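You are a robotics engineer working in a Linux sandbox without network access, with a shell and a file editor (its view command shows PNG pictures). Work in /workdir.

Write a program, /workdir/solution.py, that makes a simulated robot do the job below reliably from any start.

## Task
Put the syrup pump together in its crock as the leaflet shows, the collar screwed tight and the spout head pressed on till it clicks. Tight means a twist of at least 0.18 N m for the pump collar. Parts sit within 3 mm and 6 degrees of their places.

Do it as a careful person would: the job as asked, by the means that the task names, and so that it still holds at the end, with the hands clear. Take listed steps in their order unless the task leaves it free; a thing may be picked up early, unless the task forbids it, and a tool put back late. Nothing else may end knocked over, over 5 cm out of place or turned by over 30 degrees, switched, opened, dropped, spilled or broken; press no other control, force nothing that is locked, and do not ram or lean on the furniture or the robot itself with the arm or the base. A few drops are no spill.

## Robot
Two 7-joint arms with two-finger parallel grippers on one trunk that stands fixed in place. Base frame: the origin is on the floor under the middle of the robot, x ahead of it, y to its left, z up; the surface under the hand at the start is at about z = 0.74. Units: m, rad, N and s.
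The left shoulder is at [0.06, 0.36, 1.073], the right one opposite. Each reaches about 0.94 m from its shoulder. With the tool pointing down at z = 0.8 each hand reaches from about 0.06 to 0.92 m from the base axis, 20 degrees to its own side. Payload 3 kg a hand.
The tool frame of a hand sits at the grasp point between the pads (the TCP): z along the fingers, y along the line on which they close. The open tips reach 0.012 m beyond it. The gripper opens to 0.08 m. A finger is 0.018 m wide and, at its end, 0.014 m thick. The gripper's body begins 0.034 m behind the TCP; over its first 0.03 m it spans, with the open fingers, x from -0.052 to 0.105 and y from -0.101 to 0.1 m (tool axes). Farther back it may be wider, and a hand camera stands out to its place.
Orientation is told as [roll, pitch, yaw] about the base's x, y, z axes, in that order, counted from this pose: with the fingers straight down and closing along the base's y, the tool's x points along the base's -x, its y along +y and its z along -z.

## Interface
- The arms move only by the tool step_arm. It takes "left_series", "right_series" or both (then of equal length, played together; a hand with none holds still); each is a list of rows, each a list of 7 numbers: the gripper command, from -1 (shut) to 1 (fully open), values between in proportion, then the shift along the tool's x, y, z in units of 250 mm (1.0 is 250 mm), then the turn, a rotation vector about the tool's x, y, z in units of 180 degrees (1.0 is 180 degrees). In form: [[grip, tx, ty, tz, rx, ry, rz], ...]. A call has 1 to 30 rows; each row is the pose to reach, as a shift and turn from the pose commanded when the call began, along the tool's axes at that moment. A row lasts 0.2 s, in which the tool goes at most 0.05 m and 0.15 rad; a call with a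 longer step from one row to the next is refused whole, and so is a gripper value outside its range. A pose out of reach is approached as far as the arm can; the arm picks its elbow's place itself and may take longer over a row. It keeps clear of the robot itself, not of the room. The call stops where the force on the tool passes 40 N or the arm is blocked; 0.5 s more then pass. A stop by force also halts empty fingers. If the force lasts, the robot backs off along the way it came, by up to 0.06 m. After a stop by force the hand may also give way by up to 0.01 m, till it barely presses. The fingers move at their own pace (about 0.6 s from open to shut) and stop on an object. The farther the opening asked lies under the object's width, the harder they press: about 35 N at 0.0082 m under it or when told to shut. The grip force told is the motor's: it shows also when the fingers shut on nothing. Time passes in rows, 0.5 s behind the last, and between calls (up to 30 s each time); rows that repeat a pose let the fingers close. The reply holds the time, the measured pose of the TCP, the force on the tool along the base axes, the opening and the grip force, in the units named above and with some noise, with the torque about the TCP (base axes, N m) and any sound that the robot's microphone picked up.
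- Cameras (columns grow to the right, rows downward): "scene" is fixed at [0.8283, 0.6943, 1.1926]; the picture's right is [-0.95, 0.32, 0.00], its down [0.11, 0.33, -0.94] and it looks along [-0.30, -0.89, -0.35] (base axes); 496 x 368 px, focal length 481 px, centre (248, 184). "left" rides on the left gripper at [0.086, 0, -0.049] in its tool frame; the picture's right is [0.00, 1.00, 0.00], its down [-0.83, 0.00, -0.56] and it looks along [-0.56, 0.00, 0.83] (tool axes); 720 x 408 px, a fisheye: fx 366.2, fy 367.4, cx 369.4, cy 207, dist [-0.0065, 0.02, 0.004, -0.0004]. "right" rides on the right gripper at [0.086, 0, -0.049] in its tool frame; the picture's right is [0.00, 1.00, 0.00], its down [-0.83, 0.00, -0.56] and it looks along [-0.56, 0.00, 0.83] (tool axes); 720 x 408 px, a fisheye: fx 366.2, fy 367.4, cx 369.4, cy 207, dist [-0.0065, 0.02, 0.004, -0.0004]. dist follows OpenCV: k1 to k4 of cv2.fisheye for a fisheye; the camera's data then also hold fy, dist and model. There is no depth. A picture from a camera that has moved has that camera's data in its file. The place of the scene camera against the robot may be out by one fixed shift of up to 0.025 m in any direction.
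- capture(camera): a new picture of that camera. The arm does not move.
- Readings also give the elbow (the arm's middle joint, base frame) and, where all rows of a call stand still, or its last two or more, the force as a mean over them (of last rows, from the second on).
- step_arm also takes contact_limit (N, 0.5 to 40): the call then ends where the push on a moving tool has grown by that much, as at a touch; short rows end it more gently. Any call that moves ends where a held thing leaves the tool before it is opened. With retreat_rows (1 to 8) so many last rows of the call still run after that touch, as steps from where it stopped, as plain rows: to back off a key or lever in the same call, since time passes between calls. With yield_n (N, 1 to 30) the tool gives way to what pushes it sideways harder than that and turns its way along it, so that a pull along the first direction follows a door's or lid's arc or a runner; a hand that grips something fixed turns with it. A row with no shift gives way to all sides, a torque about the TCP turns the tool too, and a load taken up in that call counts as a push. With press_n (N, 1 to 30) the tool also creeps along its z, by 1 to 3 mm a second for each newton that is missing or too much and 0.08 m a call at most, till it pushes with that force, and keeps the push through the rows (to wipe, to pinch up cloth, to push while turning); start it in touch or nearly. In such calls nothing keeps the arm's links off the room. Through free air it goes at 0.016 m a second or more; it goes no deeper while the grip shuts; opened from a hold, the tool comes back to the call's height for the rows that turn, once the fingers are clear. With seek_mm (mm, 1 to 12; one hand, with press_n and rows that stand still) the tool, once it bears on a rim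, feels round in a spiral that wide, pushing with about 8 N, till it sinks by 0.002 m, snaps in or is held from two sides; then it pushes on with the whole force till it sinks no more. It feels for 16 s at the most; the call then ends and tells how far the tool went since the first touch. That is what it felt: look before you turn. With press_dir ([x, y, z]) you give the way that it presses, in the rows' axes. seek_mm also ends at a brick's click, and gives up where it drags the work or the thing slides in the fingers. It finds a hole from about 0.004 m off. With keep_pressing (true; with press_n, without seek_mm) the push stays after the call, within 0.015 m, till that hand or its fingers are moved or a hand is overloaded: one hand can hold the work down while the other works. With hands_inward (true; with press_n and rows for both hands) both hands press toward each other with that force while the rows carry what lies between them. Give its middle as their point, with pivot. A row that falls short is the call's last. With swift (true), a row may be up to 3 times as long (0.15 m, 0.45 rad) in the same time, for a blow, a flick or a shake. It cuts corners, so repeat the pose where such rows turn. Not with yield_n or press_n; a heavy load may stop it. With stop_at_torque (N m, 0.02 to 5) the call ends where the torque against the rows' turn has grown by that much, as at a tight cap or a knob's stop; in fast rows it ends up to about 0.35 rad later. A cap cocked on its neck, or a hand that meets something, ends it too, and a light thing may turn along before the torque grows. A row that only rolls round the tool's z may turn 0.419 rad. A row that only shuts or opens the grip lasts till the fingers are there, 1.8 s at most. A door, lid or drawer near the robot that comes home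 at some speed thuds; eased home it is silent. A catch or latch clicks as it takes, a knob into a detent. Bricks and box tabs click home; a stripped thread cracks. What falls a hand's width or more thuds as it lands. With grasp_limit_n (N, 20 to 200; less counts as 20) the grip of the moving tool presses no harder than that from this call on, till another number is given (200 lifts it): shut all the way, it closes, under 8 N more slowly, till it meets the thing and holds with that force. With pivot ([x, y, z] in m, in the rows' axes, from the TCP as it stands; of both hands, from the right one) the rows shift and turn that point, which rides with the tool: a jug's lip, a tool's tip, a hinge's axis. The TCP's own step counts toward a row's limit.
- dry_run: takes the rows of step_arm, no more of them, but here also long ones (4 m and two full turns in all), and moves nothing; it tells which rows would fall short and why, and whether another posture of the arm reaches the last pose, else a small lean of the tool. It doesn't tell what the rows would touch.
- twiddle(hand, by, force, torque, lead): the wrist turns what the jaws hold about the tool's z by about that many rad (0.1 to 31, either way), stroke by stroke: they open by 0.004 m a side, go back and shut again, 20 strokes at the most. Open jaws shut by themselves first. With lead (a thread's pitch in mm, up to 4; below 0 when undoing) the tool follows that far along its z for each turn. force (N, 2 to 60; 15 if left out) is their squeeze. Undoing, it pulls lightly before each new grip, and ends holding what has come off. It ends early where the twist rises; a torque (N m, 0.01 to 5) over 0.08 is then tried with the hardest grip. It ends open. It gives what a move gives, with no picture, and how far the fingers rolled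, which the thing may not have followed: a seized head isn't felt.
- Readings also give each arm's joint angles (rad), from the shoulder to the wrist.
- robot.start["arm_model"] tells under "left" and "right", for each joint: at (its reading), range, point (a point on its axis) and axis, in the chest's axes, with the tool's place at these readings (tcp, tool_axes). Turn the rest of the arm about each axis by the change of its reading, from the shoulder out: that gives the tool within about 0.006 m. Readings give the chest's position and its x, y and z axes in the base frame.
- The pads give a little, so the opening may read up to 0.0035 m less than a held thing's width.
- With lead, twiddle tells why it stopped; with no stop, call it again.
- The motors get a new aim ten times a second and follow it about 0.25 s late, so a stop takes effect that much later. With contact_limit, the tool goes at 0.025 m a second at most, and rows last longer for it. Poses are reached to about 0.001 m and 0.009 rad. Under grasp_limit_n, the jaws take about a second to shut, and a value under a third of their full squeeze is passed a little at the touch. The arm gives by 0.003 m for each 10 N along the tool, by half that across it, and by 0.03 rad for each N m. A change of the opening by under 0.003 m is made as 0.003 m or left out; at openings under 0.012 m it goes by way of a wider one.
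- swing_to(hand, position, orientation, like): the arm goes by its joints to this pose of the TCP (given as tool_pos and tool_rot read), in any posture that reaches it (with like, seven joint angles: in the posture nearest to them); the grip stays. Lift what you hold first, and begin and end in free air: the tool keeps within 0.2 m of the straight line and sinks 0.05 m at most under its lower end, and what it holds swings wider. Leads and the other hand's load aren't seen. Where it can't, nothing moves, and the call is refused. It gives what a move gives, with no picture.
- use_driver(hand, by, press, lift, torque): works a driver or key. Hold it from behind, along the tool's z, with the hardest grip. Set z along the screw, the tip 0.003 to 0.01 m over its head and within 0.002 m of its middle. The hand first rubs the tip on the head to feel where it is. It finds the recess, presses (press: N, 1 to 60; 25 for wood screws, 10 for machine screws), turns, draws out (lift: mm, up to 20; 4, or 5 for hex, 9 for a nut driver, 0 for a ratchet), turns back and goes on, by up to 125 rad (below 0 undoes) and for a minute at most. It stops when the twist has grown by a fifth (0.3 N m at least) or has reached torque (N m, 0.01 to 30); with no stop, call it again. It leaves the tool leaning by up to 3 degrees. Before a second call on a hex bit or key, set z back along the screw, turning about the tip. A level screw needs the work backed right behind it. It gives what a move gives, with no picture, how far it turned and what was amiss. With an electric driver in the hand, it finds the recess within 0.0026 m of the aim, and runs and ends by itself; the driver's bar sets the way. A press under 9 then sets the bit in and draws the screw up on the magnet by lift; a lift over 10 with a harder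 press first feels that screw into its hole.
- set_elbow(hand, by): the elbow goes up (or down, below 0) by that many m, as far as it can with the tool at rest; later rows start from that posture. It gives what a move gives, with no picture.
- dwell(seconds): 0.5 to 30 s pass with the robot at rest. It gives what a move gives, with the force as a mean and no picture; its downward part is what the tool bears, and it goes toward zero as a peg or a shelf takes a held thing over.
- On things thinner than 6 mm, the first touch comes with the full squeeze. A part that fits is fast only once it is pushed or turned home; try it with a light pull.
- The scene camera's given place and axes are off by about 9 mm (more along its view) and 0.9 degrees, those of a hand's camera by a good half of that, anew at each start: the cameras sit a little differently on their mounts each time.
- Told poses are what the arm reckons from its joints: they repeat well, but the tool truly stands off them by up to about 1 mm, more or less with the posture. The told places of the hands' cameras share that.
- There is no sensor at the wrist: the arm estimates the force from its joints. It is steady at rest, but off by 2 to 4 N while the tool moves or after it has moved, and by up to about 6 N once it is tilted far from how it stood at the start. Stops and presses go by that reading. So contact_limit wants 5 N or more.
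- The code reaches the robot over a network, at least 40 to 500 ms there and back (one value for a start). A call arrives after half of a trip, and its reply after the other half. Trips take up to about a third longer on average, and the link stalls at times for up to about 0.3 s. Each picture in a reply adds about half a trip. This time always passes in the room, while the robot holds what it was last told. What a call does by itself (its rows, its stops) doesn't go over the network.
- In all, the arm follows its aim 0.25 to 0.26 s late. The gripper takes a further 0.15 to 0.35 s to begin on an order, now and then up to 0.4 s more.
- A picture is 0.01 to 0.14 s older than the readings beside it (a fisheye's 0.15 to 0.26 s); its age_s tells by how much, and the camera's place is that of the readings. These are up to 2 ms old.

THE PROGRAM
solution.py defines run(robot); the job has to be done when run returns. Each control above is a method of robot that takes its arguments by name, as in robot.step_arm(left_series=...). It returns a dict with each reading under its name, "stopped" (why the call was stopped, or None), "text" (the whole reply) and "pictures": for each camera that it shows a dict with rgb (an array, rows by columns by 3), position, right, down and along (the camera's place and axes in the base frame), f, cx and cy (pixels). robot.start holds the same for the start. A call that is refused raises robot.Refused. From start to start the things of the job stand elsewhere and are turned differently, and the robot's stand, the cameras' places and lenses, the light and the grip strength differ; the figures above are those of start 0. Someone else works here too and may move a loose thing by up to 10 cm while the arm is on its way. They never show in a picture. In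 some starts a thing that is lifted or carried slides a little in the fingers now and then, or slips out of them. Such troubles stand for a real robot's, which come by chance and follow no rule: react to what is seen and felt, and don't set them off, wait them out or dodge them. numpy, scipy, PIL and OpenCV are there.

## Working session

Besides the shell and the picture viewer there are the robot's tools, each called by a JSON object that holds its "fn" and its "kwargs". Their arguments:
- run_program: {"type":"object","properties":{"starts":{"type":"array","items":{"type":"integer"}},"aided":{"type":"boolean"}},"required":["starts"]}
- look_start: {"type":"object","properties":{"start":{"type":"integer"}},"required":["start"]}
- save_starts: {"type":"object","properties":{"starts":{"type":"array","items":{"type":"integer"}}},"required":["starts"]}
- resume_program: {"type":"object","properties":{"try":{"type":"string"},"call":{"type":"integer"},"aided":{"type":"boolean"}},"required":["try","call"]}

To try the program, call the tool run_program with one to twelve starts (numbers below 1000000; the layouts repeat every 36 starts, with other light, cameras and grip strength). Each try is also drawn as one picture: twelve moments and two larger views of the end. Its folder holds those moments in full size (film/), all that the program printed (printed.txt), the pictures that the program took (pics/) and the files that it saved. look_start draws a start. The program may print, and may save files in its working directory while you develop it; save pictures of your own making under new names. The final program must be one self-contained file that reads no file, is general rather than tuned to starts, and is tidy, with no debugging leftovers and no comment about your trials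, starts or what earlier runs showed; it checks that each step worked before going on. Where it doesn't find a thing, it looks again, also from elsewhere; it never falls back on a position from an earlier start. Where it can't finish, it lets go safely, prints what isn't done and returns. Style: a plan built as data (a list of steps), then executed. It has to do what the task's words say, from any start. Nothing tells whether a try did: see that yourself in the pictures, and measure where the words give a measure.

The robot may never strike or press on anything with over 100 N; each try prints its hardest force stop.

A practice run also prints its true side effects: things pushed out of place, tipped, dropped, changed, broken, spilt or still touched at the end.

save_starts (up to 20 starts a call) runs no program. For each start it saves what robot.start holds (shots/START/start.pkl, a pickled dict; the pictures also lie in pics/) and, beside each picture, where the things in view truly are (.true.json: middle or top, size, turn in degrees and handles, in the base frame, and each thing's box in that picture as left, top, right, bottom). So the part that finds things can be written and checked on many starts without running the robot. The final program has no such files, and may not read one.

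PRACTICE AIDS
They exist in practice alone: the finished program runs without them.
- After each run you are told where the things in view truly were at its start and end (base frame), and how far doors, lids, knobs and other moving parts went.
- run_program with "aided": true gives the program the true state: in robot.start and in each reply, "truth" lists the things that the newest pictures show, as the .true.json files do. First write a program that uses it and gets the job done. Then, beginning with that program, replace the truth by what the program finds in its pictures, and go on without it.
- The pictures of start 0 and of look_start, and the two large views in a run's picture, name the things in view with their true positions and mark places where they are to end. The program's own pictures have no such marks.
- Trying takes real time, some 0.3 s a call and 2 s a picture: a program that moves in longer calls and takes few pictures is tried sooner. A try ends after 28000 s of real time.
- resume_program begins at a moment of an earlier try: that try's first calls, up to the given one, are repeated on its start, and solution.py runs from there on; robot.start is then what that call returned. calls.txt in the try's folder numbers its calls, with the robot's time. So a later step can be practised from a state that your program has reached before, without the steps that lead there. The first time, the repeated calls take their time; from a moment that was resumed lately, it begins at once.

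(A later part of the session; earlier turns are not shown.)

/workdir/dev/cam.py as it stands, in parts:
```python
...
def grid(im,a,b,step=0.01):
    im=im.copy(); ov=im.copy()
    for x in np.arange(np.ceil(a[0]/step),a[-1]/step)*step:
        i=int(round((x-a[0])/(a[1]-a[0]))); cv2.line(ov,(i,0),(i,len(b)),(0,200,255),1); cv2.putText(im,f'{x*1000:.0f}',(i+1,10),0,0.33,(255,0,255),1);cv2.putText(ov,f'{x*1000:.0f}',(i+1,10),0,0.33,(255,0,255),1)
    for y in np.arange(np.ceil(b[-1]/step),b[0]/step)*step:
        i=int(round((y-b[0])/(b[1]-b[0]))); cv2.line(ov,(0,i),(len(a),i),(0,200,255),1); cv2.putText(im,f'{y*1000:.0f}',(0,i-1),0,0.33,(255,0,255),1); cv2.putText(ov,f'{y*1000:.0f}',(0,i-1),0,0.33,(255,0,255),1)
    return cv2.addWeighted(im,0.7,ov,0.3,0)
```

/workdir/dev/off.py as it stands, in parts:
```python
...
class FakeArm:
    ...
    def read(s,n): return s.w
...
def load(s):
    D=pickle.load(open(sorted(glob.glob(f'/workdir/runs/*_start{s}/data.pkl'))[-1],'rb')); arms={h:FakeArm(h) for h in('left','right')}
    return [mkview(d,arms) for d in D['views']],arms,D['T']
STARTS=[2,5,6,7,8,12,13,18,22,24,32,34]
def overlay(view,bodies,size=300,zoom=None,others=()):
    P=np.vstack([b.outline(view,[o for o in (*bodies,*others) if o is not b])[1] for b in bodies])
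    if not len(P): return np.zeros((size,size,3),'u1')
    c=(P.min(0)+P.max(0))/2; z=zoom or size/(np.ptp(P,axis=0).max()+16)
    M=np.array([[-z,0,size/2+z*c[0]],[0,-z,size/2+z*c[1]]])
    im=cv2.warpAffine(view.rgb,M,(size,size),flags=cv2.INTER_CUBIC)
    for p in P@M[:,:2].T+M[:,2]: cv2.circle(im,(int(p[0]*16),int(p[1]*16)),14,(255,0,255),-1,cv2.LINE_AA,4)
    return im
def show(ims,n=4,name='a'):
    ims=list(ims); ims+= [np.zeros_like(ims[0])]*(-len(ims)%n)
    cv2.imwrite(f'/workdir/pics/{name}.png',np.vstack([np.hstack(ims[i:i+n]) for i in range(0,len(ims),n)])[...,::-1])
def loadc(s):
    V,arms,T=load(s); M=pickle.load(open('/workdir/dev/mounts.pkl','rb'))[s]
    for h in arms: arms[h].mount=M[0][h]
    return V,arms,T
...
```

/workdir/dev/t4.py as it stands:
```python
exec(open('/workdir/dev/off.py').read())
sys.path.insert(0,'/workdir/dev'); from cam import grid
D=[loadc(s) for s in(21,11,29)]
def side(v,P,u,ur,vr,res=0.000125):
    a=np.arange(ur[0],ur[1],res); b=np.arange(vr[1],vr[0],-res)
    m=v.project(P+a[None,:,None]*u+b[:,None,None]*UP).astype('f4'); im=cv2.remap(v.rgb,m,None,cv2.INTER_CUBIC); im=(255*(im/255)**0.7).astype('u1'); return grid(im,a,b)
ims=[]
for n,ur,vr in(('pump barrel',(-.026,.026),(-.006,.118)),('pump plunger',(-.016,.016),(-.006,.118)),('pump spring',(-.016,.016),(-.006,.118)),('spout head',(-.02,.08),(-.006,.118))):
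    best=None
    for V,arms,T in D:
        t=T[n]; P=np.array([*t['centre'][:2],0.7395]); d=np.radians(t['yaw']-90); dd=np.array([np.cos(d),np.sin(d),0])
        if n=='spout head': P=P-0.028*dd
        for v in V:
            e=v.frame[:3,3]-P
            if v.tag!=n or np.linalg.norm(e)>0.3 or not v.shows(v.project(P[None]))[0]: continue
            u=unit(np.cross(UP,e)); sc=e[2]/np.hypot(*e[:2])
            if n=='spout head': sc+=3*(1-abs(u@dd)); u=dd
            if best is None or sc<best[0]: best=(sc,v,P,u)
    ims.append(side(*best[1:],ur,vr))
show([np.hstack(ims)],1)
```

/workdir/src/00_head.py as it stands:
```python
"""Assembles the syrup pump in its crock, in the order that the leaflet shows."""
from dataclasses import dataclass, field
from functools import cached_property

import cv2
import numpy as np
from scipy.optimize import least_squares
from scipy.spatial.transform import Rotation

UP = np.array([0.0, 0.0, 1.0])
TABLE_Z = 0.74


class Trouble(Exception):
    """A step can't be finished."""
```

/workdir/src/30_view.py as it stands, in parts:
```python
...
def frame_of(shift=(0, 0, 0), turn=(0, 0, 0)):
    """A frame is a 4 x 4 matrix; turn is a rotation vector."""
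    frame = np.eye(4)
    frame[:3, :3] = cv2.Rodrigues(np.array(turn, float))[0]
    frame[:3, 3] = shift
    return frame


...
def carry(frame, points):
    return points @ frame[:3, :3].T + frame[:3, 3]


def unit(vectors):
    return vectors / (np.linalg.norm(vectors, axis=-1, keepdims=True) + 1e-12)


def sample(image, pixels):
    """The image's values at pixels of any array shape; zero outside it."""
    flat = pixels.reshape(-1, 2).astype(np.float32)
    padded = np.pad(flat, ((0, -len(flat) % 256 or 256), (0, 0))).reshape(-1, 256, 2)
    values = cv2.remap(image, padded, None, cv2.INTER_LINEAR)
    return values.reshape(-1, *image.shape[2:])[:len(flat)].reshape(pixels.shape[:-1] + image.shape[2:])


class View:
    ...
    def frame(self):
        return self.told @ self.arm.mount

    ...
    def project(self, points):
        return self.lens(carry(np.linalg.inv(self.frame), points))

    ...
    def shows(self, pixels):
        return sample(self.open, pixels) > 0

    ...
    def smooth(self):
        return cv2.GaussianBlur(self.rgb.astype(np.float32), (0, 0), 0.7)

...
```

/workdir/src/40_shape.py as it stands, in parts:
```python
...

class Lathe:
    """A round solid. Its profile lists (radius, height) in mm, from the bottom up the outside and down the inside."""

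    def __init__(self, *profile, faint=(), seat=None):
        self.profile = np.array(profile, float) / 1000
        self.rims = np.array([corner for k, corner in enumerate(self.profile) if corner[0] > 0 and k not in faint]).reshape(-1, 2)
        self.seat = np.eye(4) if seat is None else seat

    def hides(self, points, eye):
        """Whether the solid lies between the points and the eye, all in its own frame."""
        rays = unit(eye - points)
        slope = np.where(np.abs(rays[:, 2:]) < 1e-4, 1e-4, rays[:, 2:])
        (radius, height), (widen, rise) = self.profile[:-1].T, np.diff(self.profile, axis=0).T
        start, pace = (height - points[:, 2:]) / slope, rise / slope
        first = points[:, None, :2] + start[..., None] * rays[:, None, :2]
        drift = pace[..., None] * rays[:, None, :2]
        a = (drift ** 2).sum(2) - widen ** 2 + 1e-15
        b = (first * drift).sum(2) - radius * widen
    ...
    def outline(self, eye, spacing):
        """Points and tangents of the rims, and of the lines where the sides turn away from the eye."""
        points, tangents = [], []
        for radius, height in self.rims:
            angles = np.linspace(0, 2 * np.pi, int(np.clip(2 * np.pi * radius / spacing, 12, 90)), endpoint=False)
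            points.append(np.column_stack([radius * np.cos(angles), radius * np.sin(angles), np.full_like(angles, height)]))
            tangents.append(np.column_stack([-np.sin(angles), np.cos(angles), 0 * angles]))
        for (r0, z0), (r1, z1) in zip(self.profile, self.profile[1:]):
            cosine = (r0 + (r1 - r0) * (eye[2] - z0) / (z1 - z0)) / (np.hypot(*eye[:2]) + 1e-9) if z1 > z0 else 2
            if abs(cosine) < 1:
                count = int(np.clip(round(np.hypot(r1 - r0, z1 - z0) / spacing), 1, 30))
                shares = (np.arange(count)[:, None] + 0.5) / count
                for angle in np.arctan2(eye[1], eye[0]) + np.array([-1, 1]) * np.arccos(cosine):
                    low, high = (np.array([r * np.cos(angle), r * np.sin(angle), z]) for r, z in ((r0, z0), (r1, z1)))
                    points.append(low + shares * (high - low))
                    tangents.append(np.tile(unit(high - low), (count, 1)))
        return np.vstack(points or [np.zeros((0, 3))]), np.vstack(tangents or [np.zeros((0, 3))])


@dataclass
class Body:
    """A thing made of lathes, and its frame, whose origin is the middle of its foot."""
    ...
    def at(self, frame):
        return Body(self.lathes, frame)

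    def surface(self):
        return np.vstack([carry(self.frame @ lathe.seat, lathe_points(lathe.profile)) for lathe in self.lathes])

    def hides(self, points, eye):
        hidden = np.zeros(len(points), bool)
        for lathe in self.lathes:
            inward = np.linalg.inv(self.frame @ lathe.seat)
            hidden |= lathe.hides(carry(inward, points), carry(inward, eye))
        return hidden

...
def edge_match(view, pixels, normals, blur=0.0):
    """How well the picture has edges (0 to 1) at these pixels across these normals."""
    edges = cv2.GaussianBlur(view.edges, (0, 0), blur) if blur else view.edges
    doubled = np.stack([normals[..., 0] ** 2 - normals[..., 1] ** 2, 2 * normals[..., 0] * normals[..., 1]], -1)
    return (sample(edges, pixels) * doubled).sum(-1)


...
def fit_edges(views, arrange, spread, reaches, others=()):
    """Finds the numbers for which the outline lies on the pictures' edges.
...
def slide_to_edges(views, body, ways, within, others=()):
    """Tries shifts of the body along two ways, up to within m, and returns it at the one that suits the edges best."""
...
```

View /workdir/pics/a.png

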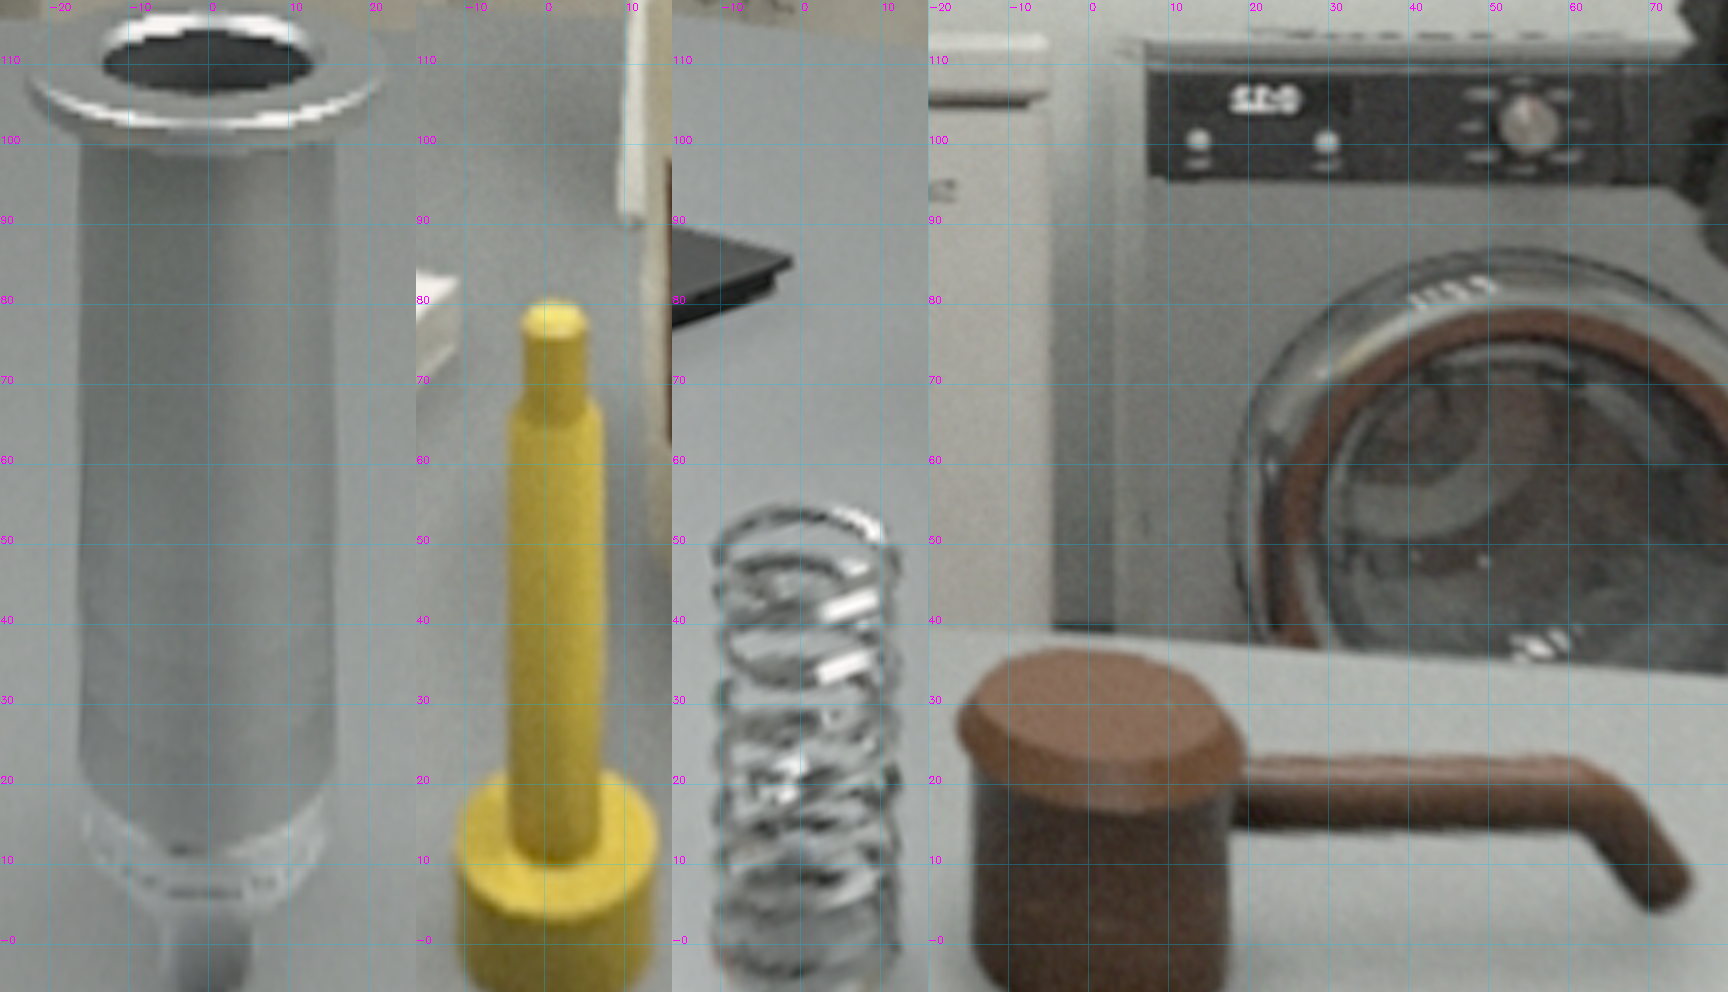

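```bash
cd /workdir && cat > dev/t5.py <<'E'
exec(open('/workdir/dev/t4.py').read().split('ims=[]')[0])
c=[]
for V,arms,T in D:
    t=T['syrup crock']; P=np.array([*t['centre'][:2],0.7395]); d=np.radians(t['yaw']-90); dd=np.array([np.cos(d),np.sin(d),0])
    for v in V:
        e=v.frame[:3,3]-P; u=unit(np.cross(UP,e))
        if np.linalg.norm(e)<0.45 and v.shows(v.project(P+np.array([[0,0,0],[0,0,.13],.06*u,-.06*u]))).all(): c.append((e[2]/np.hypot(*e[:2]),unit(e*[1,1,0])@dd,v,P,u,d))
_,_,v,P,u,d=min(c,key=lambda x:x[0]); a=side(v,P,u,(-.062,.062),(-.025,.15),0.00025)
_,_,v,P,u,d=min(c,key=lambda x:x[0]-2*x[1]); print(v.frame[:3,3]-P)
an=np.arange(-1.4,1.4,0.25/56); z=np.arange(.15,-.025,-0.00025)
m=v.project(P+0.056*np.stack([np.cos(d+an),np.sin(d+an),0*an],-1)[None]+z[:,None,None]*UP).astype('f4'); b=grid(cv2.remap(v.rgb,m,None,cv2.INTER_CUBIC),an*0.056,z)
show([np.hstack([a,b[:len(a)]])],1)
E
python dev/t5.py
```

```text
[-0.3616 -0.1121  0.1089]
```

View /workdir/pics/a.png

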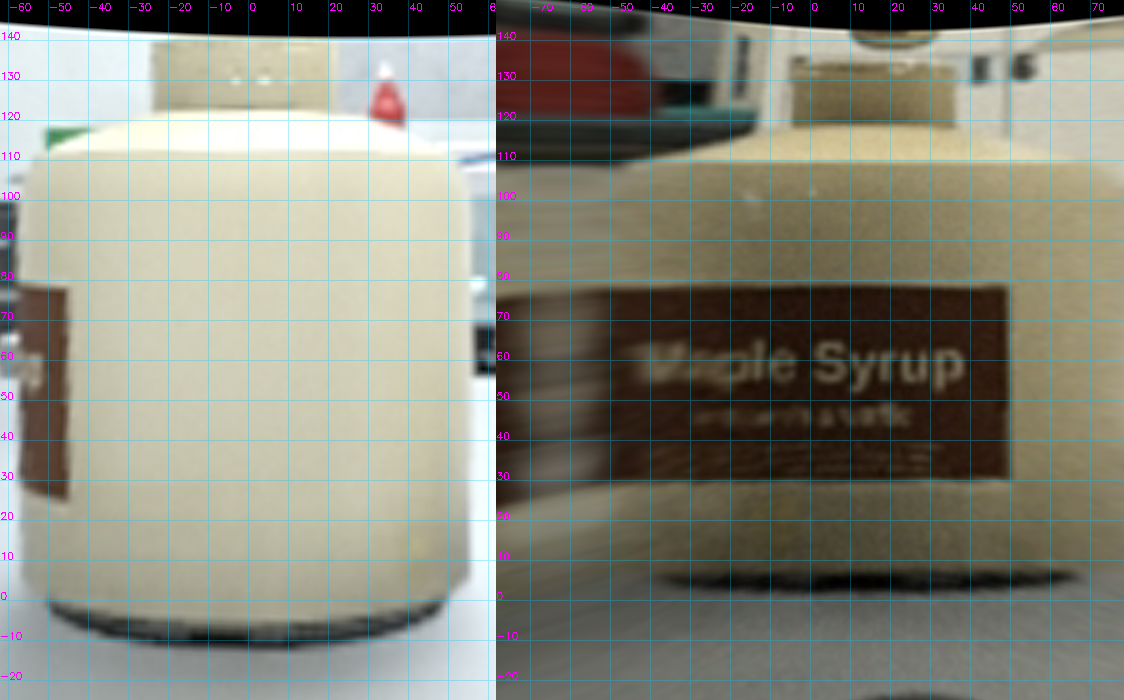

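```bash
cd /workdir && python - <<'E'
s=open('src/40_shape.py').read()
s=s.replace('''    """A round solid. Its profile lists (radius, height) in mm, from the bottom up the outside and down the inside."""

    def __init__(self, *profile, faint=(), seat=None):
        self.profile = np.array(profile, float) / 1000
        self.rims = np.array([corner for k, corner in enumerate(self.profile) if corner[0] > 0 and k not in faint]).reshape(-1, 2)
        self.seat = np.eye(4) if seat is None else seat
''','''    """A round solid. Its profile lists (radius, height) in mm, from the bottom up the outside and down the inside.

    Only the corners listed in creases show as lines on the solid; the others show where they bound it.
    """

    def __init__(self, *profile, creases=(), seat=np.eye(4)):
        self.profile = np.array(profile, float) / 1000
        self.creases, self.seat = creases, seat
''')
s=s.replace('''        for radius, height in self.rims:
            angles = np.linspace(0, 2 * np.pi, int(np.clip(2 * np.pi * radius / spacing, 12, 90)), endpoint=False)
            points.append(np.column_stack([radius * np.cos(angles), radius * np.sin(angles), np.full_like(angles, height)]))
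            tangents.append(np.column_stack([-np.sin(angles), np.cos(angles), 0 * angles]))
''','''        sides = np.diff(self.profile, axis=0)
        for k, (radius, height) in enumerate(self.profile[:-1]):
            if radius > 0:
                outward = circle(int(np.clip(2 * np.pi * radius / spacing, 16, 120)))
                facing = [rise * (outward @ eye - radius) > widen * (eye[2] - height) for widen, rise in sides[[k - 1, k]]]
                outward = outward[(facing[0] != facing[1]) | (k in self.creases)]
                points.append(radius * outward + height * UP)
                tangents.append(np.cross(UP, outward))
''')
s=s.replace('''@dataclass
class Body:''','''class Sphere(Lathe):
    def __init__(self, radius):
        super().__init__(*[(radius * np.sin(angle), radius - radius * np.cos(angle)) for angle in np.linspace(0, np.pi, 9)])
        self.radius = radius / 1000

    def outline(self, eye, spacing):
        toward = unit(eye - self.radius * UP)
        outward = Rotation.align_vectors(toward, UP)[0].apply(circle(24))
        return self.radius * (UP + outward), np.cross(toward, outward)


@dataclass
class Body:''')
s=s.replace('''class Lathe:''','''def circle(count):
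    angles = np.linspace(0, 2 * np.pi, count, endpoint=False)
    return np.column_stack([np.cos(angles), np.sin(angles), 0 * angles])


class Lathe:''',1)
open('src/40_shape.py','w').write(s)
E
cat > dev/shapes.py <<'E'
SH={'syrup crock':(Lathe((0,0),(51,0),(56,6),(56,102),(52,110),(23.4,120),(23.4,138),(21.25,138),(21.25,135),(17,135),(17,113),(0,113),creases=(4,7,9)),),
'neck seal':(Lathe((16.2,0),(20.4,0),(20.4,5.7),(16.2,5.7),(16.2,0),creases=(2,3)),),
'pump barrel':(Lathe((0,0),(5.5,0),(5.5,13),(15,17),(16,22),(16,108),(22.5,108),(22.5,111),(21.5,112),(14.5,112),(13.3,110.7),(13.3,40),(0,40),creases=(8,10)),),
'valve ball':(Sphere(8),),
'pump spring':(Lathe((0,0),(11.7,1),(11.7,49),(0,50)),),
'pump plunger':(Lathe((0,0),(12.5,0),(12.5,14),(5.9,14),(5.9,66.5),(4,67),(4,78),(3,79),(0,79),creases=(2,)),),
'portion ring':(Lathe((7,0),(13,0),(13,14.7),(7,14.7),(7,0),creases=(2,3)),),
'pump collar':(Lathe((24,0),(27.5,0),(27.5,23.6),(6.5,23.6),(6.5,20),(24,20),(24,0),creases=(2,3)),),
'spout head':(Lathe((0,0),(16,0),(16,26),(18,26.5),(14.8,31),(0,31),creases=(4,)),Lathe((0,17),(4,18),(4,61),(0,65),seat=frame_of((0,0,0.019),(0,np.pi/2,0))))}
def true_body(T,n):
    t=T[n]; P=np.array([*t['centre'][:2],0.756 if n=='neck seal' else 0.74]); d=np.radians(t['yaw']-90)
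    if n=='spout head': P=P-0.028*np.array([np.cos(d),np.sin(d),0])
    return Body(SH[n],frame_of(P,(0,0,d)))
E
cat > dev/t1.py <<'E'
exec(open('/workdir/dev/off.py').read()); exec(open('/workdir/dev/shapes.py').read())
M=pickle.load(open('/workdir/dev/mounts.pkl','rb')); E=[]
for s in STARTS+[21,29,11]:
    V,arms,T=load(s)
    for h,a in arms.items():
        vs=[v for v in V if v.arm is a and v.tag=='calib']; b0=true_body(T,'syrup crock')
        def arrange(n):
            a.mount=frame_of(n[2:5],n[5:]); return b0.at(frame_of([n[0],n[1],0])@b0.frame)
        b,sh=fit_edges(vs,arrange,np.array([.01,.01]+[.004]*3+[.008]*3)/3,(24,16,10,6,4,2,2))
        d=np.linalg.inv(M[s][0][h])@a.mount
        v=vs[4]; Q=carry(v.hand,np.array([[0,0,0.0],[0,0,0.06]])); q=carry(np.linalg.inv(v.told@M[s][0][h]),Q); e=(carry(v.frame,q)-Q)@v.hand[:3,:3]
        E.append(np.r_[d[:3,3]*1e3,np.degrees(Rotation.from_matrix(d[:3,:3]).as_rotvec()),e.ravel()*1e3]); print(s,h,((b.foot-b0.foot)*1000).round(1)[:2],round(sh,2),E[-1].round(1))
print(np.mean(E,0).round(2),np.std(E,0).round(2))
E
python dev/t1.py
```

```text
2 left [-0.4 -0.2] 0.79 [ 0.6  0.2 -0.8  0.  -0.2  0.2  0.3  0.2 -0.8  0.3  0.1 -0.8]
2 right [ 0.2 -0.2] 0.83 [-0.8  1.3 -1.   0.1  0.1 -0.1 -0.4 -0.7 -1.3 -0.2 -0.7 -1.3]
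5 left [-0.1 -0.3] 0.71 [-1.4  0.7 -1.8  0.   0.3 -0.1  0.5 -0.9 -1.8  0.5 -0.7 -1.8]
5 right [-0.2  0.2] 0.78 [-0.1  0.3 -1.6  0.   0.1 -0.2  0.7  0.2 -1.5  0.7  0.2 -1.5]
6 left [ 0.9 -0.2] 0.65 [-1.1  1.6 -1.6  0.2  0.3 -0.2 -0.2 -0.5 -1.9  0.  -0.4 -1.9]
6 right [ 0.2 -0.6] 0.81 [-0.5  0.6 -1.5  0.  -0.   0.3  0.4 -0.7 -1.6  0.4 -0.6 -1.6]
7 left [-0.3 -0.6] 0.78 [-0.2 -0.5 -1.2 -0.1  0.   0.2  1.  -0.4 -0.9  0.9 -0.2 -0.9]
7 right [-0.2 -0.5] 0.81 [-0.2 -1.  -0.4 -0.2 -0.   0.1  0.9 -0.3 -0.1  0.7 -0.3 -0.1]
8 left [ 0.4 -1. ] 0.71 [ 0.7  0.2 -0.8  0.  -0.2  0.2  0.3  0.2 -0.7  0.3  0.1 -0.7]
8 right [ 0.7 -1.1] 0.68 [-0.8  0.3 -0.7  0.1  0.1  0.2  0.2 -0.7 -0.7  0.3 -0.5 -0.7]
12 left [ 0.4 -0.1] 0.63 [-0.1  0.7 -0.9  0.  -0.   0.  -0.1 -0.1 -1.1 -0.1 -0.1 -1.1]
12 right [0.7 0.4] 0.62 [ 0.7  0.4 -1.4  0.  -0.2 -0.2  0.5  0.5 -1.3  0.5  0.2 -1.3]
13 left [0.  0.3] 0.64 [-1.9  0.8 -0.6  0.1  0.4 -0.1 -0.2 -1.2 -0.8 -0.1 -1.  -0.8]
13 right [0.2 0.3] 0.67 [-1.  -0.3 -0.5 -0.   0.2 -0.2  0.5 -0.5 -0.3  0.5 -0.4 -0.3]
18 left [ 0.2 -0.1] 0.62 [ 1.   0.4 -1.3 -0.1 -0.1 -0.3  0.2  1.  -1.5  0.1  0.7 -1.5]
18 right [-0.4 -0.9] 0.64 [-1.2 -0.  -0.3  0.   0.1  0.1  0.2 -1.2 -0.2  0.2 -1.  -0.2]
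22 left [-0.5  0.2] 0.75 [-1.1  0.7 -2.3 -0.1  0.1  0.2  0.6 -1.1 -2.5  0.5 -0.9 -2.5]
22 right [-0.4  0.4] 0.78 [ 0.8  0.6 -2.3 -0.1 -0.3  0.7  0.7 -0.2 -2.4  0.6 -0.1 -2.4]
24 left [0.3 0.4] 0.79 [-1.3 -0.1 -0.4 -0.   0.3 -0.4  0.3 -0.6 -0.3  0.3 -0.5 -0.3]
24 right [0.5 0.9] 0.81 [-1.   0.3 -0.5  0.1  0.3 -0.3  0.1 -0.1 -0.4  0.2 -0.  -0.4]
32 left [-1.  -0.3] 0.8 [-1.3  0.3 -0.9  0.   0.3 -0.3  0.2 -0.7 -0.9  0.2 -0.6 -0.9]
32 right [-0.1 -0.1] 0.72 [-0.5  0.3 -0.6 -0.   0.1 -0.   0.1 -0.3 -0.7  0.1 -0.2 -0.7]
34 left [ 0.4 -0.6] 0.8 [ 0.4  0.9 -1.3 -0.  -0.3  0.4  0.  -0.3 -1.6 -0.  -0.3 -1.6]
34 right [ 0.3 -0.2] 0.81 [-0.4  0.4 -0.8 -0.1  0.1  0.2  0.  -0.5 -1.1 -0.1 -0.3 -1.1]
21 left [ 0.1 -0.6] 0.78 [-0.1 -0.1  0.  -0.  -0.1  0.1  0.1 -0.3  0.   0.  -0.3  0. ]
21 right [-0.2 -0.8] 0.71 [-0.1 -0.7  0.3 -0.1  0.   0.   0.3 -0.1  0.5  0.2 -0.1  0.5]
29 left [ 0.2 -1. ] 0.65 [-0.3 -0.9  0.8 -0.2  0.  -0.2  0.1 -0.1  0.9 -0.1 -0.2  0.9]
29 right [ 0.2 -0.2] 0.73 [ 0.3  0.4  1.3  0.2 -0.2  0.3 -0.9 -0.2  1.2 -0.7 -0.2  1.2]
11 left [-0.1  0.2] 0.82 [-0.4  0.8 -1.   0.1  0.1  0.  -0.  -0.3 -1.2  0.  -0.1 -1.2]
11 right [-0.1 -0.7] 0.68 [-0.   0.1 -1.  -0.1 -0.2  0.5  0.4 -0.7 -1.   0.3 -0.5 -1. ]
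[-0.38  0.3  -0.84 -0.    0.04  0.04  0.23 -0.35 -0.87  0.22 -0.3  -0.87] [0.73 0.57 0.78 0.1  0.19 0.26 0.37 0.47 0.84 0.31 0.37 0.84]
```

```bash
cd /workdir && cat > dev/t6.py <<'E'
exec(open('/workdir/dev/off.py').read()); exec(open('/workdir/dev/shapes.py').read())
def white(v):
    px=v.smooth[::4,::4][v.open[::4,::4]>0]; px=px[(px.max(1)<250)&(px.min(1)>0.7*px.max(1))]; px=px[px[:,1]>=np.median(px[:,1])]
    return np.median(px/px[:,1:2],0)*np.median(px[:,1])
spots={'syrup crock':(0.04,0.114),'neck seal':(0.0183,0.005),'pump barrel':(0.006,0.111),'valve ball':(0.003,0.008),'pump spring':(0.005,0.025),'pump plunger':(0.003,0.02),'portion ring':(0.01,0.014),'pump collar':(0.017,0.023),'spout head':(0.008,0.03),'table':0,'leaflet':0}
R={n:[] for n in spots}
for s in STARTS+[21,11]:
    V,arms,T=loadc(s); V=V[:26]; W=np.array([white(v) for v in V]); cast=W/W[:,1:2]
    print(s,*[f"{h} {np.median(cast[[v.arm.side==h for v in V]],0)[[0,2]].round(2)} sd {cast[[v.arm.side==h for v in V]].std(0)[[0,2]].round(2)}" for h in arms],W[:,1].min().round(),W[:,1].max().round())
    crock=true_body(T,'syrup crock')
    for v,w in zip(V,W):
        hsv=cv2.cvtColor(v.smooth/w.astype('f4'),cv2.COLOR_RGB2HSV)
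        for n in spots:
            if n=='table': P=crock.foot+0.15*circle(8)
            elif n=='leaflet':
                if 'syrup pump leaflet' not in T: continue
                P=np.array(T['syrup pump leaflet']['centre'])+0.05*circle(8)
            else: P=true_body(T,n).foot+spots[n][0]*circle(8)+spots[n][1]*UP
            p=v.project(P); ok=v.shows(p)
            if n!='syrup crock': ok&=~crock.hides(P,v.frame[:3,3])
            if ok.sum()>4: c=np.median(sample(v.smooth,p[ok]),0)/w; R[n].append(cv2.cvtColor(c.astype('f4')[None,None],cv2.COLOR_RGB2HSV)[0,0])
for n,r in R.items():
    r=np.array(r); r[:,0]=(r[:,0]+60)%360-60; print(n,len(r),*[np.percentile(r[:,k],[3,15,50,85,97]).round(2) for k in range(3)])
E
python dev/t6.py
```

```text
2 left [0.95 1.01] sd [0.01 0.01] right [1.   0.98] sd [0. 0.] 179.0 227.0
5 left [0.98 0.96] sd [0.01 0.02] right [0.97 0.91] sd [0.01 0.01] 164.0 224.0
6 left [0.97 1.  ] sd [0.01 0.01] right [0.96 1.01] sd [0.01 0.01] 174.0 229.0
7 left [0.96 1.01] sd [0.01 0.02] right [0.99 0.98] sd [0.01 0.02] 180.0 208.0
8 left [1.01 1.  ] sd [0.01 0.02] right [0.94 1.02] sd [0.01 0.02] 173.0 230.0
12 left [0.98 0.99] sd [0.01 0.02] right [0.98 0.99] sd [0.01 0.02] 178.0 220.0
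13 left [0.99 0.99] sd [0.01 0.02] right [0.96 1.01] sd [0.01 0.01] 151.0 201.0
18 left [0.99 1.02] sd [0.   0.01] right [1.   0.97] sd [0.01 0.01] 181.0 227.0
22 left [0.96 0.99] sd [0.01 0.02] right [0.99 0.96] sd [0.02 0.01] 172.0 221.0
24 left [0.99 1.  ] sd [0.01 0.01] right [0.97 1.  ] sd [0.01 0.01] 176.0 229.0
32 left [0.96 1.01] sd [0.01 0.02] right [0.99 0.99] sd [0.01 0.01] 175.0 230.0
34 left [0.99 0.97] sd [0.01 0.02] right [1.02 0.95] sd [0.   0.01] 178.0 225.0
21 left [0.94 1.03] sd [0.01 0.01] right [0.94 1.04] sd [0.01 0.02] 191.0 233.0
11 left [0.98 0.98] sd [0.01 0.02] right [0.98 0.97] sd [0.01 0.02] 183.0 219.0
syrup crock 308 [38.02 40.03 41.39 44.6  49.16] [0.16 0.21 0.25 0.27 0.28] [0.9  0.98 1.1  1.18 1.26]
neck seal 257 [1.89 3.23 4.94 6.1  7.31] [0.32 0.4  0.5  0.58 0.65] [0.59 0.68 0.8  0.89 1.  ]
pump barrel 144 [ 18.05  65.04 175.53 211.75 224.46] [0.01 0.02 0.05 0.13 0.19] [0.08 0.1  0.14 0.19 0.28]
valve ball 214 [221.29 222.54 223.38 224.18 225.26] [0.3  0.58 0.63 0.66 0.69] [0.5  0.6  0.74 0.86 0.98]
pump spring 229 [ 17.54  41.38 109.45 211.86 233.24] [0.   0.01 0.02 0.06 0.09] [0.4  0.49 0.59 0.73 0.83]
pump plunger 235 [42.68 43.44 44.34 45.48 46.81] [0.07 0.74 0.78 0.81 0.83] [0.49 0.58 0.67 0.8  0.96]
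portion ring 250 [122.59 124.61 125.91 128.3  131.35] [0.28 0.33 0.41 0.47 0.51] [0.61 0.69 0.8  0.9  1.04]
pump collar 249 [-36.6   -1.77 143.27 236.27 273.94] [0.   0.01 0.01 0.03 0.06] [0.27 0.3  0.38 0.48 0.57]
spout head 238 [15.36 17.85 19.57 21.27 22.17] [0.19 0.29 0.44 0.55 0.58] [0.49 0.53 0.59 0.7  0.8 ]
table 252 [ -1.96  35.59 184.53 216.21 234.52] [0.   0.   0.01 0.06 0.08] [0.76 0.86 0.95 1.04 1.13]
leaflet 116 [23.2  31.05 36.82 44.17 50.23] [0.01 0.01 0.05 0.08 0.1 ] [0.81 0.93 1.01 1.07 1.13]
```

```bash
cd /workdir && python - <<'E'
s=open('src/30_view.py').read()
s+='''
    @cached_property
    def colours(self):
        """Hue, saturation and value, with the table as white."""
        pale = self.smooth[::4, ::4].reshape(-1, 3)
        pale = pale[pale.min(1) >= min(0.7, np.percentile(pale.min(1) / (pale.max(1) + 1), 80)) * pale.max(1)]
        pale = pale[pale[:, 1] >= np.median(pale[:, 1])] + 1
        white = np.median(pale / pale[:, 1:2], axis=0) * np.median(pale[:, 1])
        return cv2.cvtColor(self.smooth / white, cv2.COLOR_RGB2HSV)


class Patch:
    """A square of the table, cut into cells."""

    def __init__(self, middle, half, cell):
        self.cell, self.count = cell, 6 * int(np.ceil(half / cell / 3))
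        fine = (np.arange(self.count) - (self.count - 1) / 2) * cell
        self.points, self.coarse = (
            np.stack([*np.meshgrid(middle[0] + steps, middle[1] + steps), np.full((len(steps),) * 2, TABLE_Z)], -1)
            for steps in (fine, fine.reshape(-1, 6).mean(1)))

    def seen_in(self, view, image, height):
        """The image as it falls on the cells at this height over the table, and which cells the view shows."""
        pixels = cv2.resize(view.project(self.coarse + height * UP).astype(np.float32), (self.count,) * 2)
        return cv2.remap(image, pixels, None, cv2.INTER_LINEAR), cv2.remap(view.open, pixels, None, cv2.INTER_NEAREST)
'''
open('src/30_view.py','w').write(s)
E
cat > src/50_parts.py <<'E'
# ---------------------------------------------------------------- the things of the job


def ramp(values, zero, one):
    return np.clip((values - zero) / (one - zero), 0, 1)


def tinted(hue, spread, least, most=1.5):
    """Rates each pixel from 0 to 1: how near it is to this hue, with a saturation from least to most."""
    def rate(view):
        hues, saturations, _ = cv2.split(view.colours)
        off = np.abs((hues - hue + 180) % 360 - 180)
        return ramp(off, 2 * spread, spread) * ramp(saturations, 0.6 * least, least) * ramp(saturations, most + 0.1, most)
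    return rate


def dark(most):
    """Rates each pixel from 0 to 1: how near it is to a grey no lighter than most."""
    def rate(view):
        _, saturations, values = cv2.split(view.colours)
        return ramp(values, most + 0.15, most) * ramp(saturations * values, 0.09, 0.05)
    return rate


def glittering(view):
    """Rates each pixel from 0 to 1: how grey and busy the picture is around it."""
    _, saturations, values = cv2.split(view.colours)
    busy = cv2.GaussianBlur(np.linalg.norm(view.edges, axis=2), (0, 0), 1.5)
    return ramp(busy, 0.25, 0.7) * ramp(saturations * values, 0.14, 0.08) * ramp(values, 0.15, 0.3)


@dataclass(frozen=True)
class Kind:
    name: str
    lathes: tuple
    colour: object  # rates the pixels of a view
    spot: tuple  # the level disc or ring where that colour shows: inner radius, outer radius, height
    stand: float = 0.0  # how far over the table it waits


CROCK = Kind("crock", (Lathe((0, 0), (51, 0), (56, 6), (56, 102), (52, 110), (23.4, 120), (23.4, 138), (21.25, 138),
                             (21.25, 135), (17, 135), (17, 113), (0, 113), creases=(4, 7, 9)),),
             tinted(42, 7, 0.18, 0.45), (0.028, 0.052, 0.112))
SEAL = Kind("neck seal", (Lathe((16.2, 0), (20.4, 0), (20.4, 5.7), (16.2, 5.7), (16.2, 0), creases=(2, 3)),),
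            tinted(4, 6, 0.4), (0.0165, 0.0205, 0.004), stand=0.016)
BARREL = Kind("barrel", (Lathe((0, 0), (5.5, 0), (5.5, 13), (15, 17), (16, 22), (16, 108), (22.5, 108), (22.5, 111), (21.5, 112),
                               (14.5, 112), (13.3, 110.7), (13.3, 40), (0, 40), creases=(8, 10)),),
              dark(0.25), (0, 0.012, 0.111))
BALL = Kind("ball", (Sphere(8),), tinted(223, 10, 0.4), (0, 0.007, 0.008))
SPRING = Kind("spring", (Lathe((0, 0), (11.7, 1), (11.7, 49), (0, 50)),), glittering, (0, 0.011, 0.028))
PLUNGER = Kind("plunger", (Lathe((0, 0), (12.5, 0), (12.5, 14), (5.9, 14), (5.9, 66.5), (4, 67), (4, 78), (3, 79), (0, 79), creases=(2,)),),
               tinted(44, 6, 0.6), (0, 0.012, 0.012))
COLLAR = Kind("collar", (Lathe((24, 0), (27.5, 0), (27.5, 23.6), (6.5, 23.6), (6.5, 20), (24, 20), (24, 0), creases=(2, 3)),),
              dark(0.5), (0.008, 0.027, 0.02))
RING = Kind("portion ring", (Lathe((7, 0), (13, 0), (13, 14.7), (7, 14.7), (7, 0), creases=(2, 3)),),
            tinted(127, 10, 0.3), (0.007, 0.013, 0.012))
SPOUT = Kind("spout head", (Lathe((0, 0), (16, 0), (16, 26), (18, 26.5), (14.8, 31), (0, 31), creases=(4,)),
                            Lathe((0, 17), (4, 18), (4, 61), (0, 65), seat=frame_of((0, 0, 0.019), (0, np.pi / 2, 0)))),
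             tinted(19, 6, 0.28), (0, 0.017, 0.025))
E
cat > src/55_find.py <<'E'
# ---------------------------------------------------------------- finding things


def colour_map(views, kind, patch, height):
    """For each cell, how much of the kind's colour the views see there at this height."""
    total, count = np.zeros((2, patch.count, patch.count), np.float32)
    for view in views:
        rates, shown = patch.seen_in(view, kind.colour(view), height)
        total += rates * shown
        count += shown
    return total / np.maximum(count, min(len(views), 3))


def likely_spots(views, kind, patch, count=6):
    """The places where the kind's colour shows in the kind's size, each with a rating from 0 to 1."""
    inner, outer, height = kind.spot
    steps = np.arange(-int((outer + 0.016) / patch.cell), int((outer + 0.016) / patch.cell) + 1) * patch.cell
    radii = np.hypot(*np.meshgrid(steps, steps))
    inside = (radii >= inner) & (radii <= outer)
    outside = (radii > outer + 0.005) & (radii < outer + 0.016) | (radii < inner - 0.005)
    ratings = cv2.filter2D(colour_map(views, kind, patch, kind.stand + height), -1, inside / inside.sum() - outside / outside.sum())
    peaks = (ratings == cv2.dilate(ratings, inside.astype(np.uint8) | (radii < inner + 0.006))) & (ratings > 0.12)
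    order = np.argsort(-ratings[peaks])[:count]
    return list(zip(patch.points[peaks][order] + kind.stand * UP, ratings[peaks][order]))


def best_views(views, body, others, count=6):
    """The views that show most of the body's outline."""
    middle = body.surface().mean(0)
    views = [view for view in views if view.shows(view.project(middle))]
    lengths = [len(body.outline(view, others)[0]) / np.linalg.norm(view.frame[:3, 3] - middle) for view in views]
    return [views[k] for k in np.argsort(lengths)[::-1][:count] if lengths[k] > 0]


def outline_match(views, body, others=()):
    """How well the pictures' edges follow the body's outline, from 0 to 1."""
    matches = np.concatenate([edge_match(view, *body.outline(view, others)[1:]) for view in views])
    return float(matches.sum() / max(len(matches), 12))


def turned_to_colour(views, kind, body):
    """The spout head, turned about its axis so that its tube lies where the views see its colour."""
    angles = np.arange(0, 2 * np.pi, 0.02)
    tube = carry(kind.lathes[1].seat, np.linspace(0.024, 0.06, 8)[:, None] * UP)
    frames = [body.frame @ frame_of(turn=angle * UP) for angle in angles]
    points = np.array([carry(frame, tube) for frame in frames])
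    ratings = sum(sample(kind.colour(view) * view.open, view.project(points)).mean(1) for view in views)
    return body.at(frames[gaussian_filter1d(ratings, 3, mode="wrap").argmax()])


def settle(views, kind, body, within, others=()):
    """The standing body, shifted on its support by up to within m so that it suits the views."""
    head = slide_to_edges(views, Body(body.lathes[:1], body.frame), np.eye(3)[:2], within, others)
    body = body.at(head.frame)
    if kind is SPOUT:
        body = turned_to_colour(views, kind, body)
    spread = np.array([0.002, 0.002, 0.05 if kind is SPOUT else 0.0])
    return fit_edges(views, lambda n: body.at(body.frame @ frame_of((n[0], n[1], 0), n[2] * UP)), spread, (3, 2, 2), others)[0]


def search(views, kind, patch, others=()):
    """The places where the kind may stand, best first, each as a rating from 0 to 1 and a body."""
    found = []
    for foot, rating in likely_spots(views, kind, patch):
        body = Body(kind.lathes, frame_of(foot))
        near = best_views(views, body, others)
        if near:
            body = settle(near, kind, body, 0.008, others)
            found.append((float(rating), outline_match(near, body, others), body))
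    return sorted(found, key=lambda entry: -entry[0] * entry[1])
E
sed -i 's/^from scipy.optimize import least_squares/from scipy.ndimage import gaussian_filter1d/' src/00_head.py
cat >> dev/off.py <<'E'
KN={'syrup crock':CROCK,'neck seal':SEAL,'pump barrel':BARREL,'valve ball':BALL,'pump spring':SPRING,'pump plunger':PLUNGER,'portion ring':RING,'pump collar':COLLAR,'spout head':SPOUT}
def true_body(T,n):
    t=T[n]; P=np.array([*t['centre'][:2],0.756 if n=='neck seal' else 0.74]); d=np.radians(t['yaw']-90)
    if n=='spout head': P=P-0.028*np.array([np.cos(d),np.sin(d),0])
    return Body(KN[n].lathes,frame_of(P,(0,0,d)))
E
cat > dev/t7.py <<'E'
exec(open('/workdir/dev/off.py').read())
for s in map(int,sys.argv[1:]):
    V,arms,T=loadc(s); V=V[:26]; crock=true_body(T,'syrup crock'); patch=Patch(crock.foot,0.42,0.002); t0=time.time(); out=[]
    for n,k in KN.items():
        if k is CROCK: continue
        F=search(V,k,patch,(crock,)); tb=true_body(T,n); e=[np.linalg.norm(b.foot-tb.foot)*1e3 for *_,b in F]
        tr=[f for f,d in zip(F,e) if d<8][:1]; fa=[f for f,d in zip(F,e) if d>=8][:1]
        out.append(f"{k.name[-4:]} "+(f"{tr[0][0]*100:.0f}/{tr[0][1]*100:.0f} e{min(e):.1f}" if tr else 'MISS')+(f" ({fa[0][0]*100:.0f}/{fa[0][1]*100:.0f})" if fa else '')+('' if e and e[0]<8 else ' BAD'))
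    print(s,' | '.join(out),f'{time.time()-t0:.0f}s',flush=True)
E
(python dev/t7.py 2 5 6 7 8 12 13 > /tmp/a.txt 2>&1 & python dev/t7.py 18 22 24 32 34 21 11 29 > /tmp/b.txt 2>&1; wait); cat /tmp/a.txt /tmp/b.txt
```

```text
2 seal 83/88 e0.5 | rrel 92/66 e1.5 (38/14) | ball 72/55 e0.6 | ring 53/66 e0.7 (60/25) | nger 74/83 e1.2 | ring 91/88 e0.9 (20/29) | llar 85/89 e0.9 (40/35) | head 80/75 e1.4 (43/24) 4s
5 seal 85/86 e1.1 | rrel 86/77 e0.8 (50/20) | ball 51/95 e1.1 | ring 47/50 e2.0 (63/28) | nger 86/82 e0.6 | ring 91/84 e0.8 | llar 85/84 e1.3 (40/34) | head 81/73 e0.7 (37/14) 4s
6 seal 87/86 e1.5 | rrel 95/64 e0.4 (46/16) | ball 91/71 e2.0 (12/7) | ring 57/71 e1.6 (57/26) | nger 83/73 e1.5 | ring 86/83 e0.5 (19/36) | llar 83/79 e1.4 (35/31) | head 82/65 e1.9 (38/21) 4s
7 seal 89/87 e0.2 | rrel 91/68 e0.6 (37/10) | ball 95/93 e0.8 | ring 53/64 e2.0 (63/29) | nger 77/88 e1.4 | ring 82/88 e1.1 (16/12) | llar 83/86 e0.7 (23/22) | head 82/79 e1.4 (43/19) 4s
8 seal 79/87 e1.8 | rrel 70/74 e0.2 (52/24) | ball 93/89 e1.7 | ring 51/72 e0.9 (67/26) | nger 80/86 e2.1 | ring 74/84 e2.1 (31/36) | llar 86/89 e1.4 (40/35) | head 80/72 e1.2 (35/18) 3s
12 seal 82/83 e1.3 | rrel 81/77 e0.9 (36/14) | ball 96/89 e0.9 | ring 54/54 e1.0 (60/28) | nger 72/81 e0.8 | ring 87/83 e0.7 (24/26) | llar 86/87 e0.5 (49/22) | head 83/74 e0.6 (37/15) 3s
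13 seal 76/87 e0.3 (13/9) | rrel 87/72 e1.1 (50/5) | ball 88/88 e0.7 | ring MISS (51/27) BAD | nger 85/65 e0.7 (12/9) | ring 92/80 e0.5 (22/28) | llar 88/81 e0.5 (49/19) | head 82/73 e0.7 (45/13) 4s
18 seal 79/83 e0.7 | rrel 83/68 e1.9 (50/17) | ball 72/81 e1.1 | ring 53/40 e2.2 (65/23) | nger 78/76 e0.6 | ring 86/84 e1.0 (20/32) | llar 80/83 e0.8 (42/33) | head 78/77 e0.5 (40/14) 4s
22 seal 78/88 e1.2 | rrel 79/75 e1.6 (32/20) | ball 88/80 e2.6 | ring 51/67 e1.6 (64/24) | nger 77/80 e0.2 | ring 80/86 e0.6 (25/32) | llar 82/88 e1.1 (34/33) | head 82/73 e0.8 (35/20) 4s
24 seal 91/87 e0.6 | rrel 93/72 e1.0 (37/8) | ball 83/49 e1.0 | ring 53/60 e0.7 (38/14) | nger 85/86 e0.8 | ring 89/88 e0.5 (22/32) | llar 79/92 e0.7 (42/31) | head 82/76 e0.9 (42/15) 3s
32 seal 89/87 e1.5 | rrel 88/75 e1.8 (31/5) | ball 95/89 e1.0 | ring 58/66 e1.4 (59/33) | nger 68/78 e0.6 | ring 88/88 e0.6 | llar 79/84 e1.2 (35/7) | head 80/72 e0.6 (42/21) 3s
34 seal 86/87 e1.7 | rrel 88/77 e1.7 (47/21) | ball 60/93 e0.3 | ring 57/62 e1.1 (61/17) | nger 14/46 e1.4 (15/9) | ring 76/87 e1.0 | llar 79/85 e1.0 (42/32) | head 82/79 e1.3 (39/21) 3s
21 seal 85/88 e0.4 | rrel 83/67 e1.1 (32/9) | ball 87/64 e0.7 | ring 51/59 e0.7 (66/20) | nger 53/84 e0.6 | ring 85/83 e0.8 (14/9) | llar 82/87 e2.1 (30/12) | head 81/79 e2.3 (44/18) 3s
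11 seal 85/87 e0.0 | rrel 82/77 e0.6 (36/1) | ball 97/95 e0.4 | ring 54/64 e0.6 (58/25) | nger 72/85 e0.2 | ring 89/85 e0.5 (17/10) | llar 78/83 e0.6 (25/25) | head 76/71 e1.4 (41/19) 3s
29 seal 86/79 e0.6 | rrel 80/60 e0.6 (27/7) | ball 74/95 e0.8 | ring 44/64 e1.0 (59/31) | nger 86/72 e1.2 (17/12) | ring 88/82 e2.7 | llar 85/79 e1.4 (29/9) | head 78/70 e2.5 (47/18) 4s
```

```bash
cd /workdir && cat > dev/t8.py <<'E'
exec(open('/workdir/dev/off.py').read())
def glit2(view):
    _, sat, val = cv2.split(view.colours)
    gx,gy=(cv2.Sobel(np.log(val+0.1),cv2.CV_32F,k,1-k,scale=1/8) for k in(1,0))
    xx,yy,xy=(cv2.GaussianBlur(a,(0,0),2.0) for a in(gx*gx,gy*gy,gx*gy))
    lo=np.sqrt(np.maximum((xx+yy)/2-np.hypot((xx-yy)/2,xy),0))
    return ramp(lo,0.012,0.04)*ramp(cv2.GaussianBlur(sat*val,(0,0),2),0.12,0.07)*ramp(cv2.GaussianBlur(val,(0,0),2),0.25,0.4)
ims=[]
for s in (13,18):
    V,arms,T=loadc(s); V=V[:26]; crock=true_body(T,'syrup crock'); patch=Patch(crock.foot,0.42,0.002); tb=true_body(T,'pump spring'); c=((tb.foot-patch.points[0,0])/0.002)[:2].astype(int)
    for f in (glittering,glit2):
        k=Kind('s',SPRING.lathes,f,SPRING.spot); m=colour_map(V,k,patch,0.028); im=np.dstack([m*255]*3).astype('u1'); cv2.circle(im,tuple(map(int,c)),14,(255,0,0)); ims.append(im)
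        print([(round(float(r),2),round(np.linalg.norm(p-tb.foot)*1e3)) for p,r in likely_spots(V,k,patch)])
    v=best_views(V,tb,(crock,))[0]; ims.append(overlay(v,[tb],patch.count,4))
show(ims,3)
E
python dev/t8.py
```

```text
[(0.58, 195), (0.57, 189), (0.51, 21), (0.44, 228), (0.42, 171), (0.41, 157)]
[(0.54, 200), (0.54, 2), (0.53, 233), (0.52, 156), (0.48, 195), (0.44, 529)]
[(0.65, 200), (0.53, 4), (0.46, 272), (0.38, 227), (0.38, 370), (0.37, 312)]
[(0.59, 4), (0.5, 105), (0.47, 94), (0.46, 308), (0.42, 509), (0.42, 313)]
```

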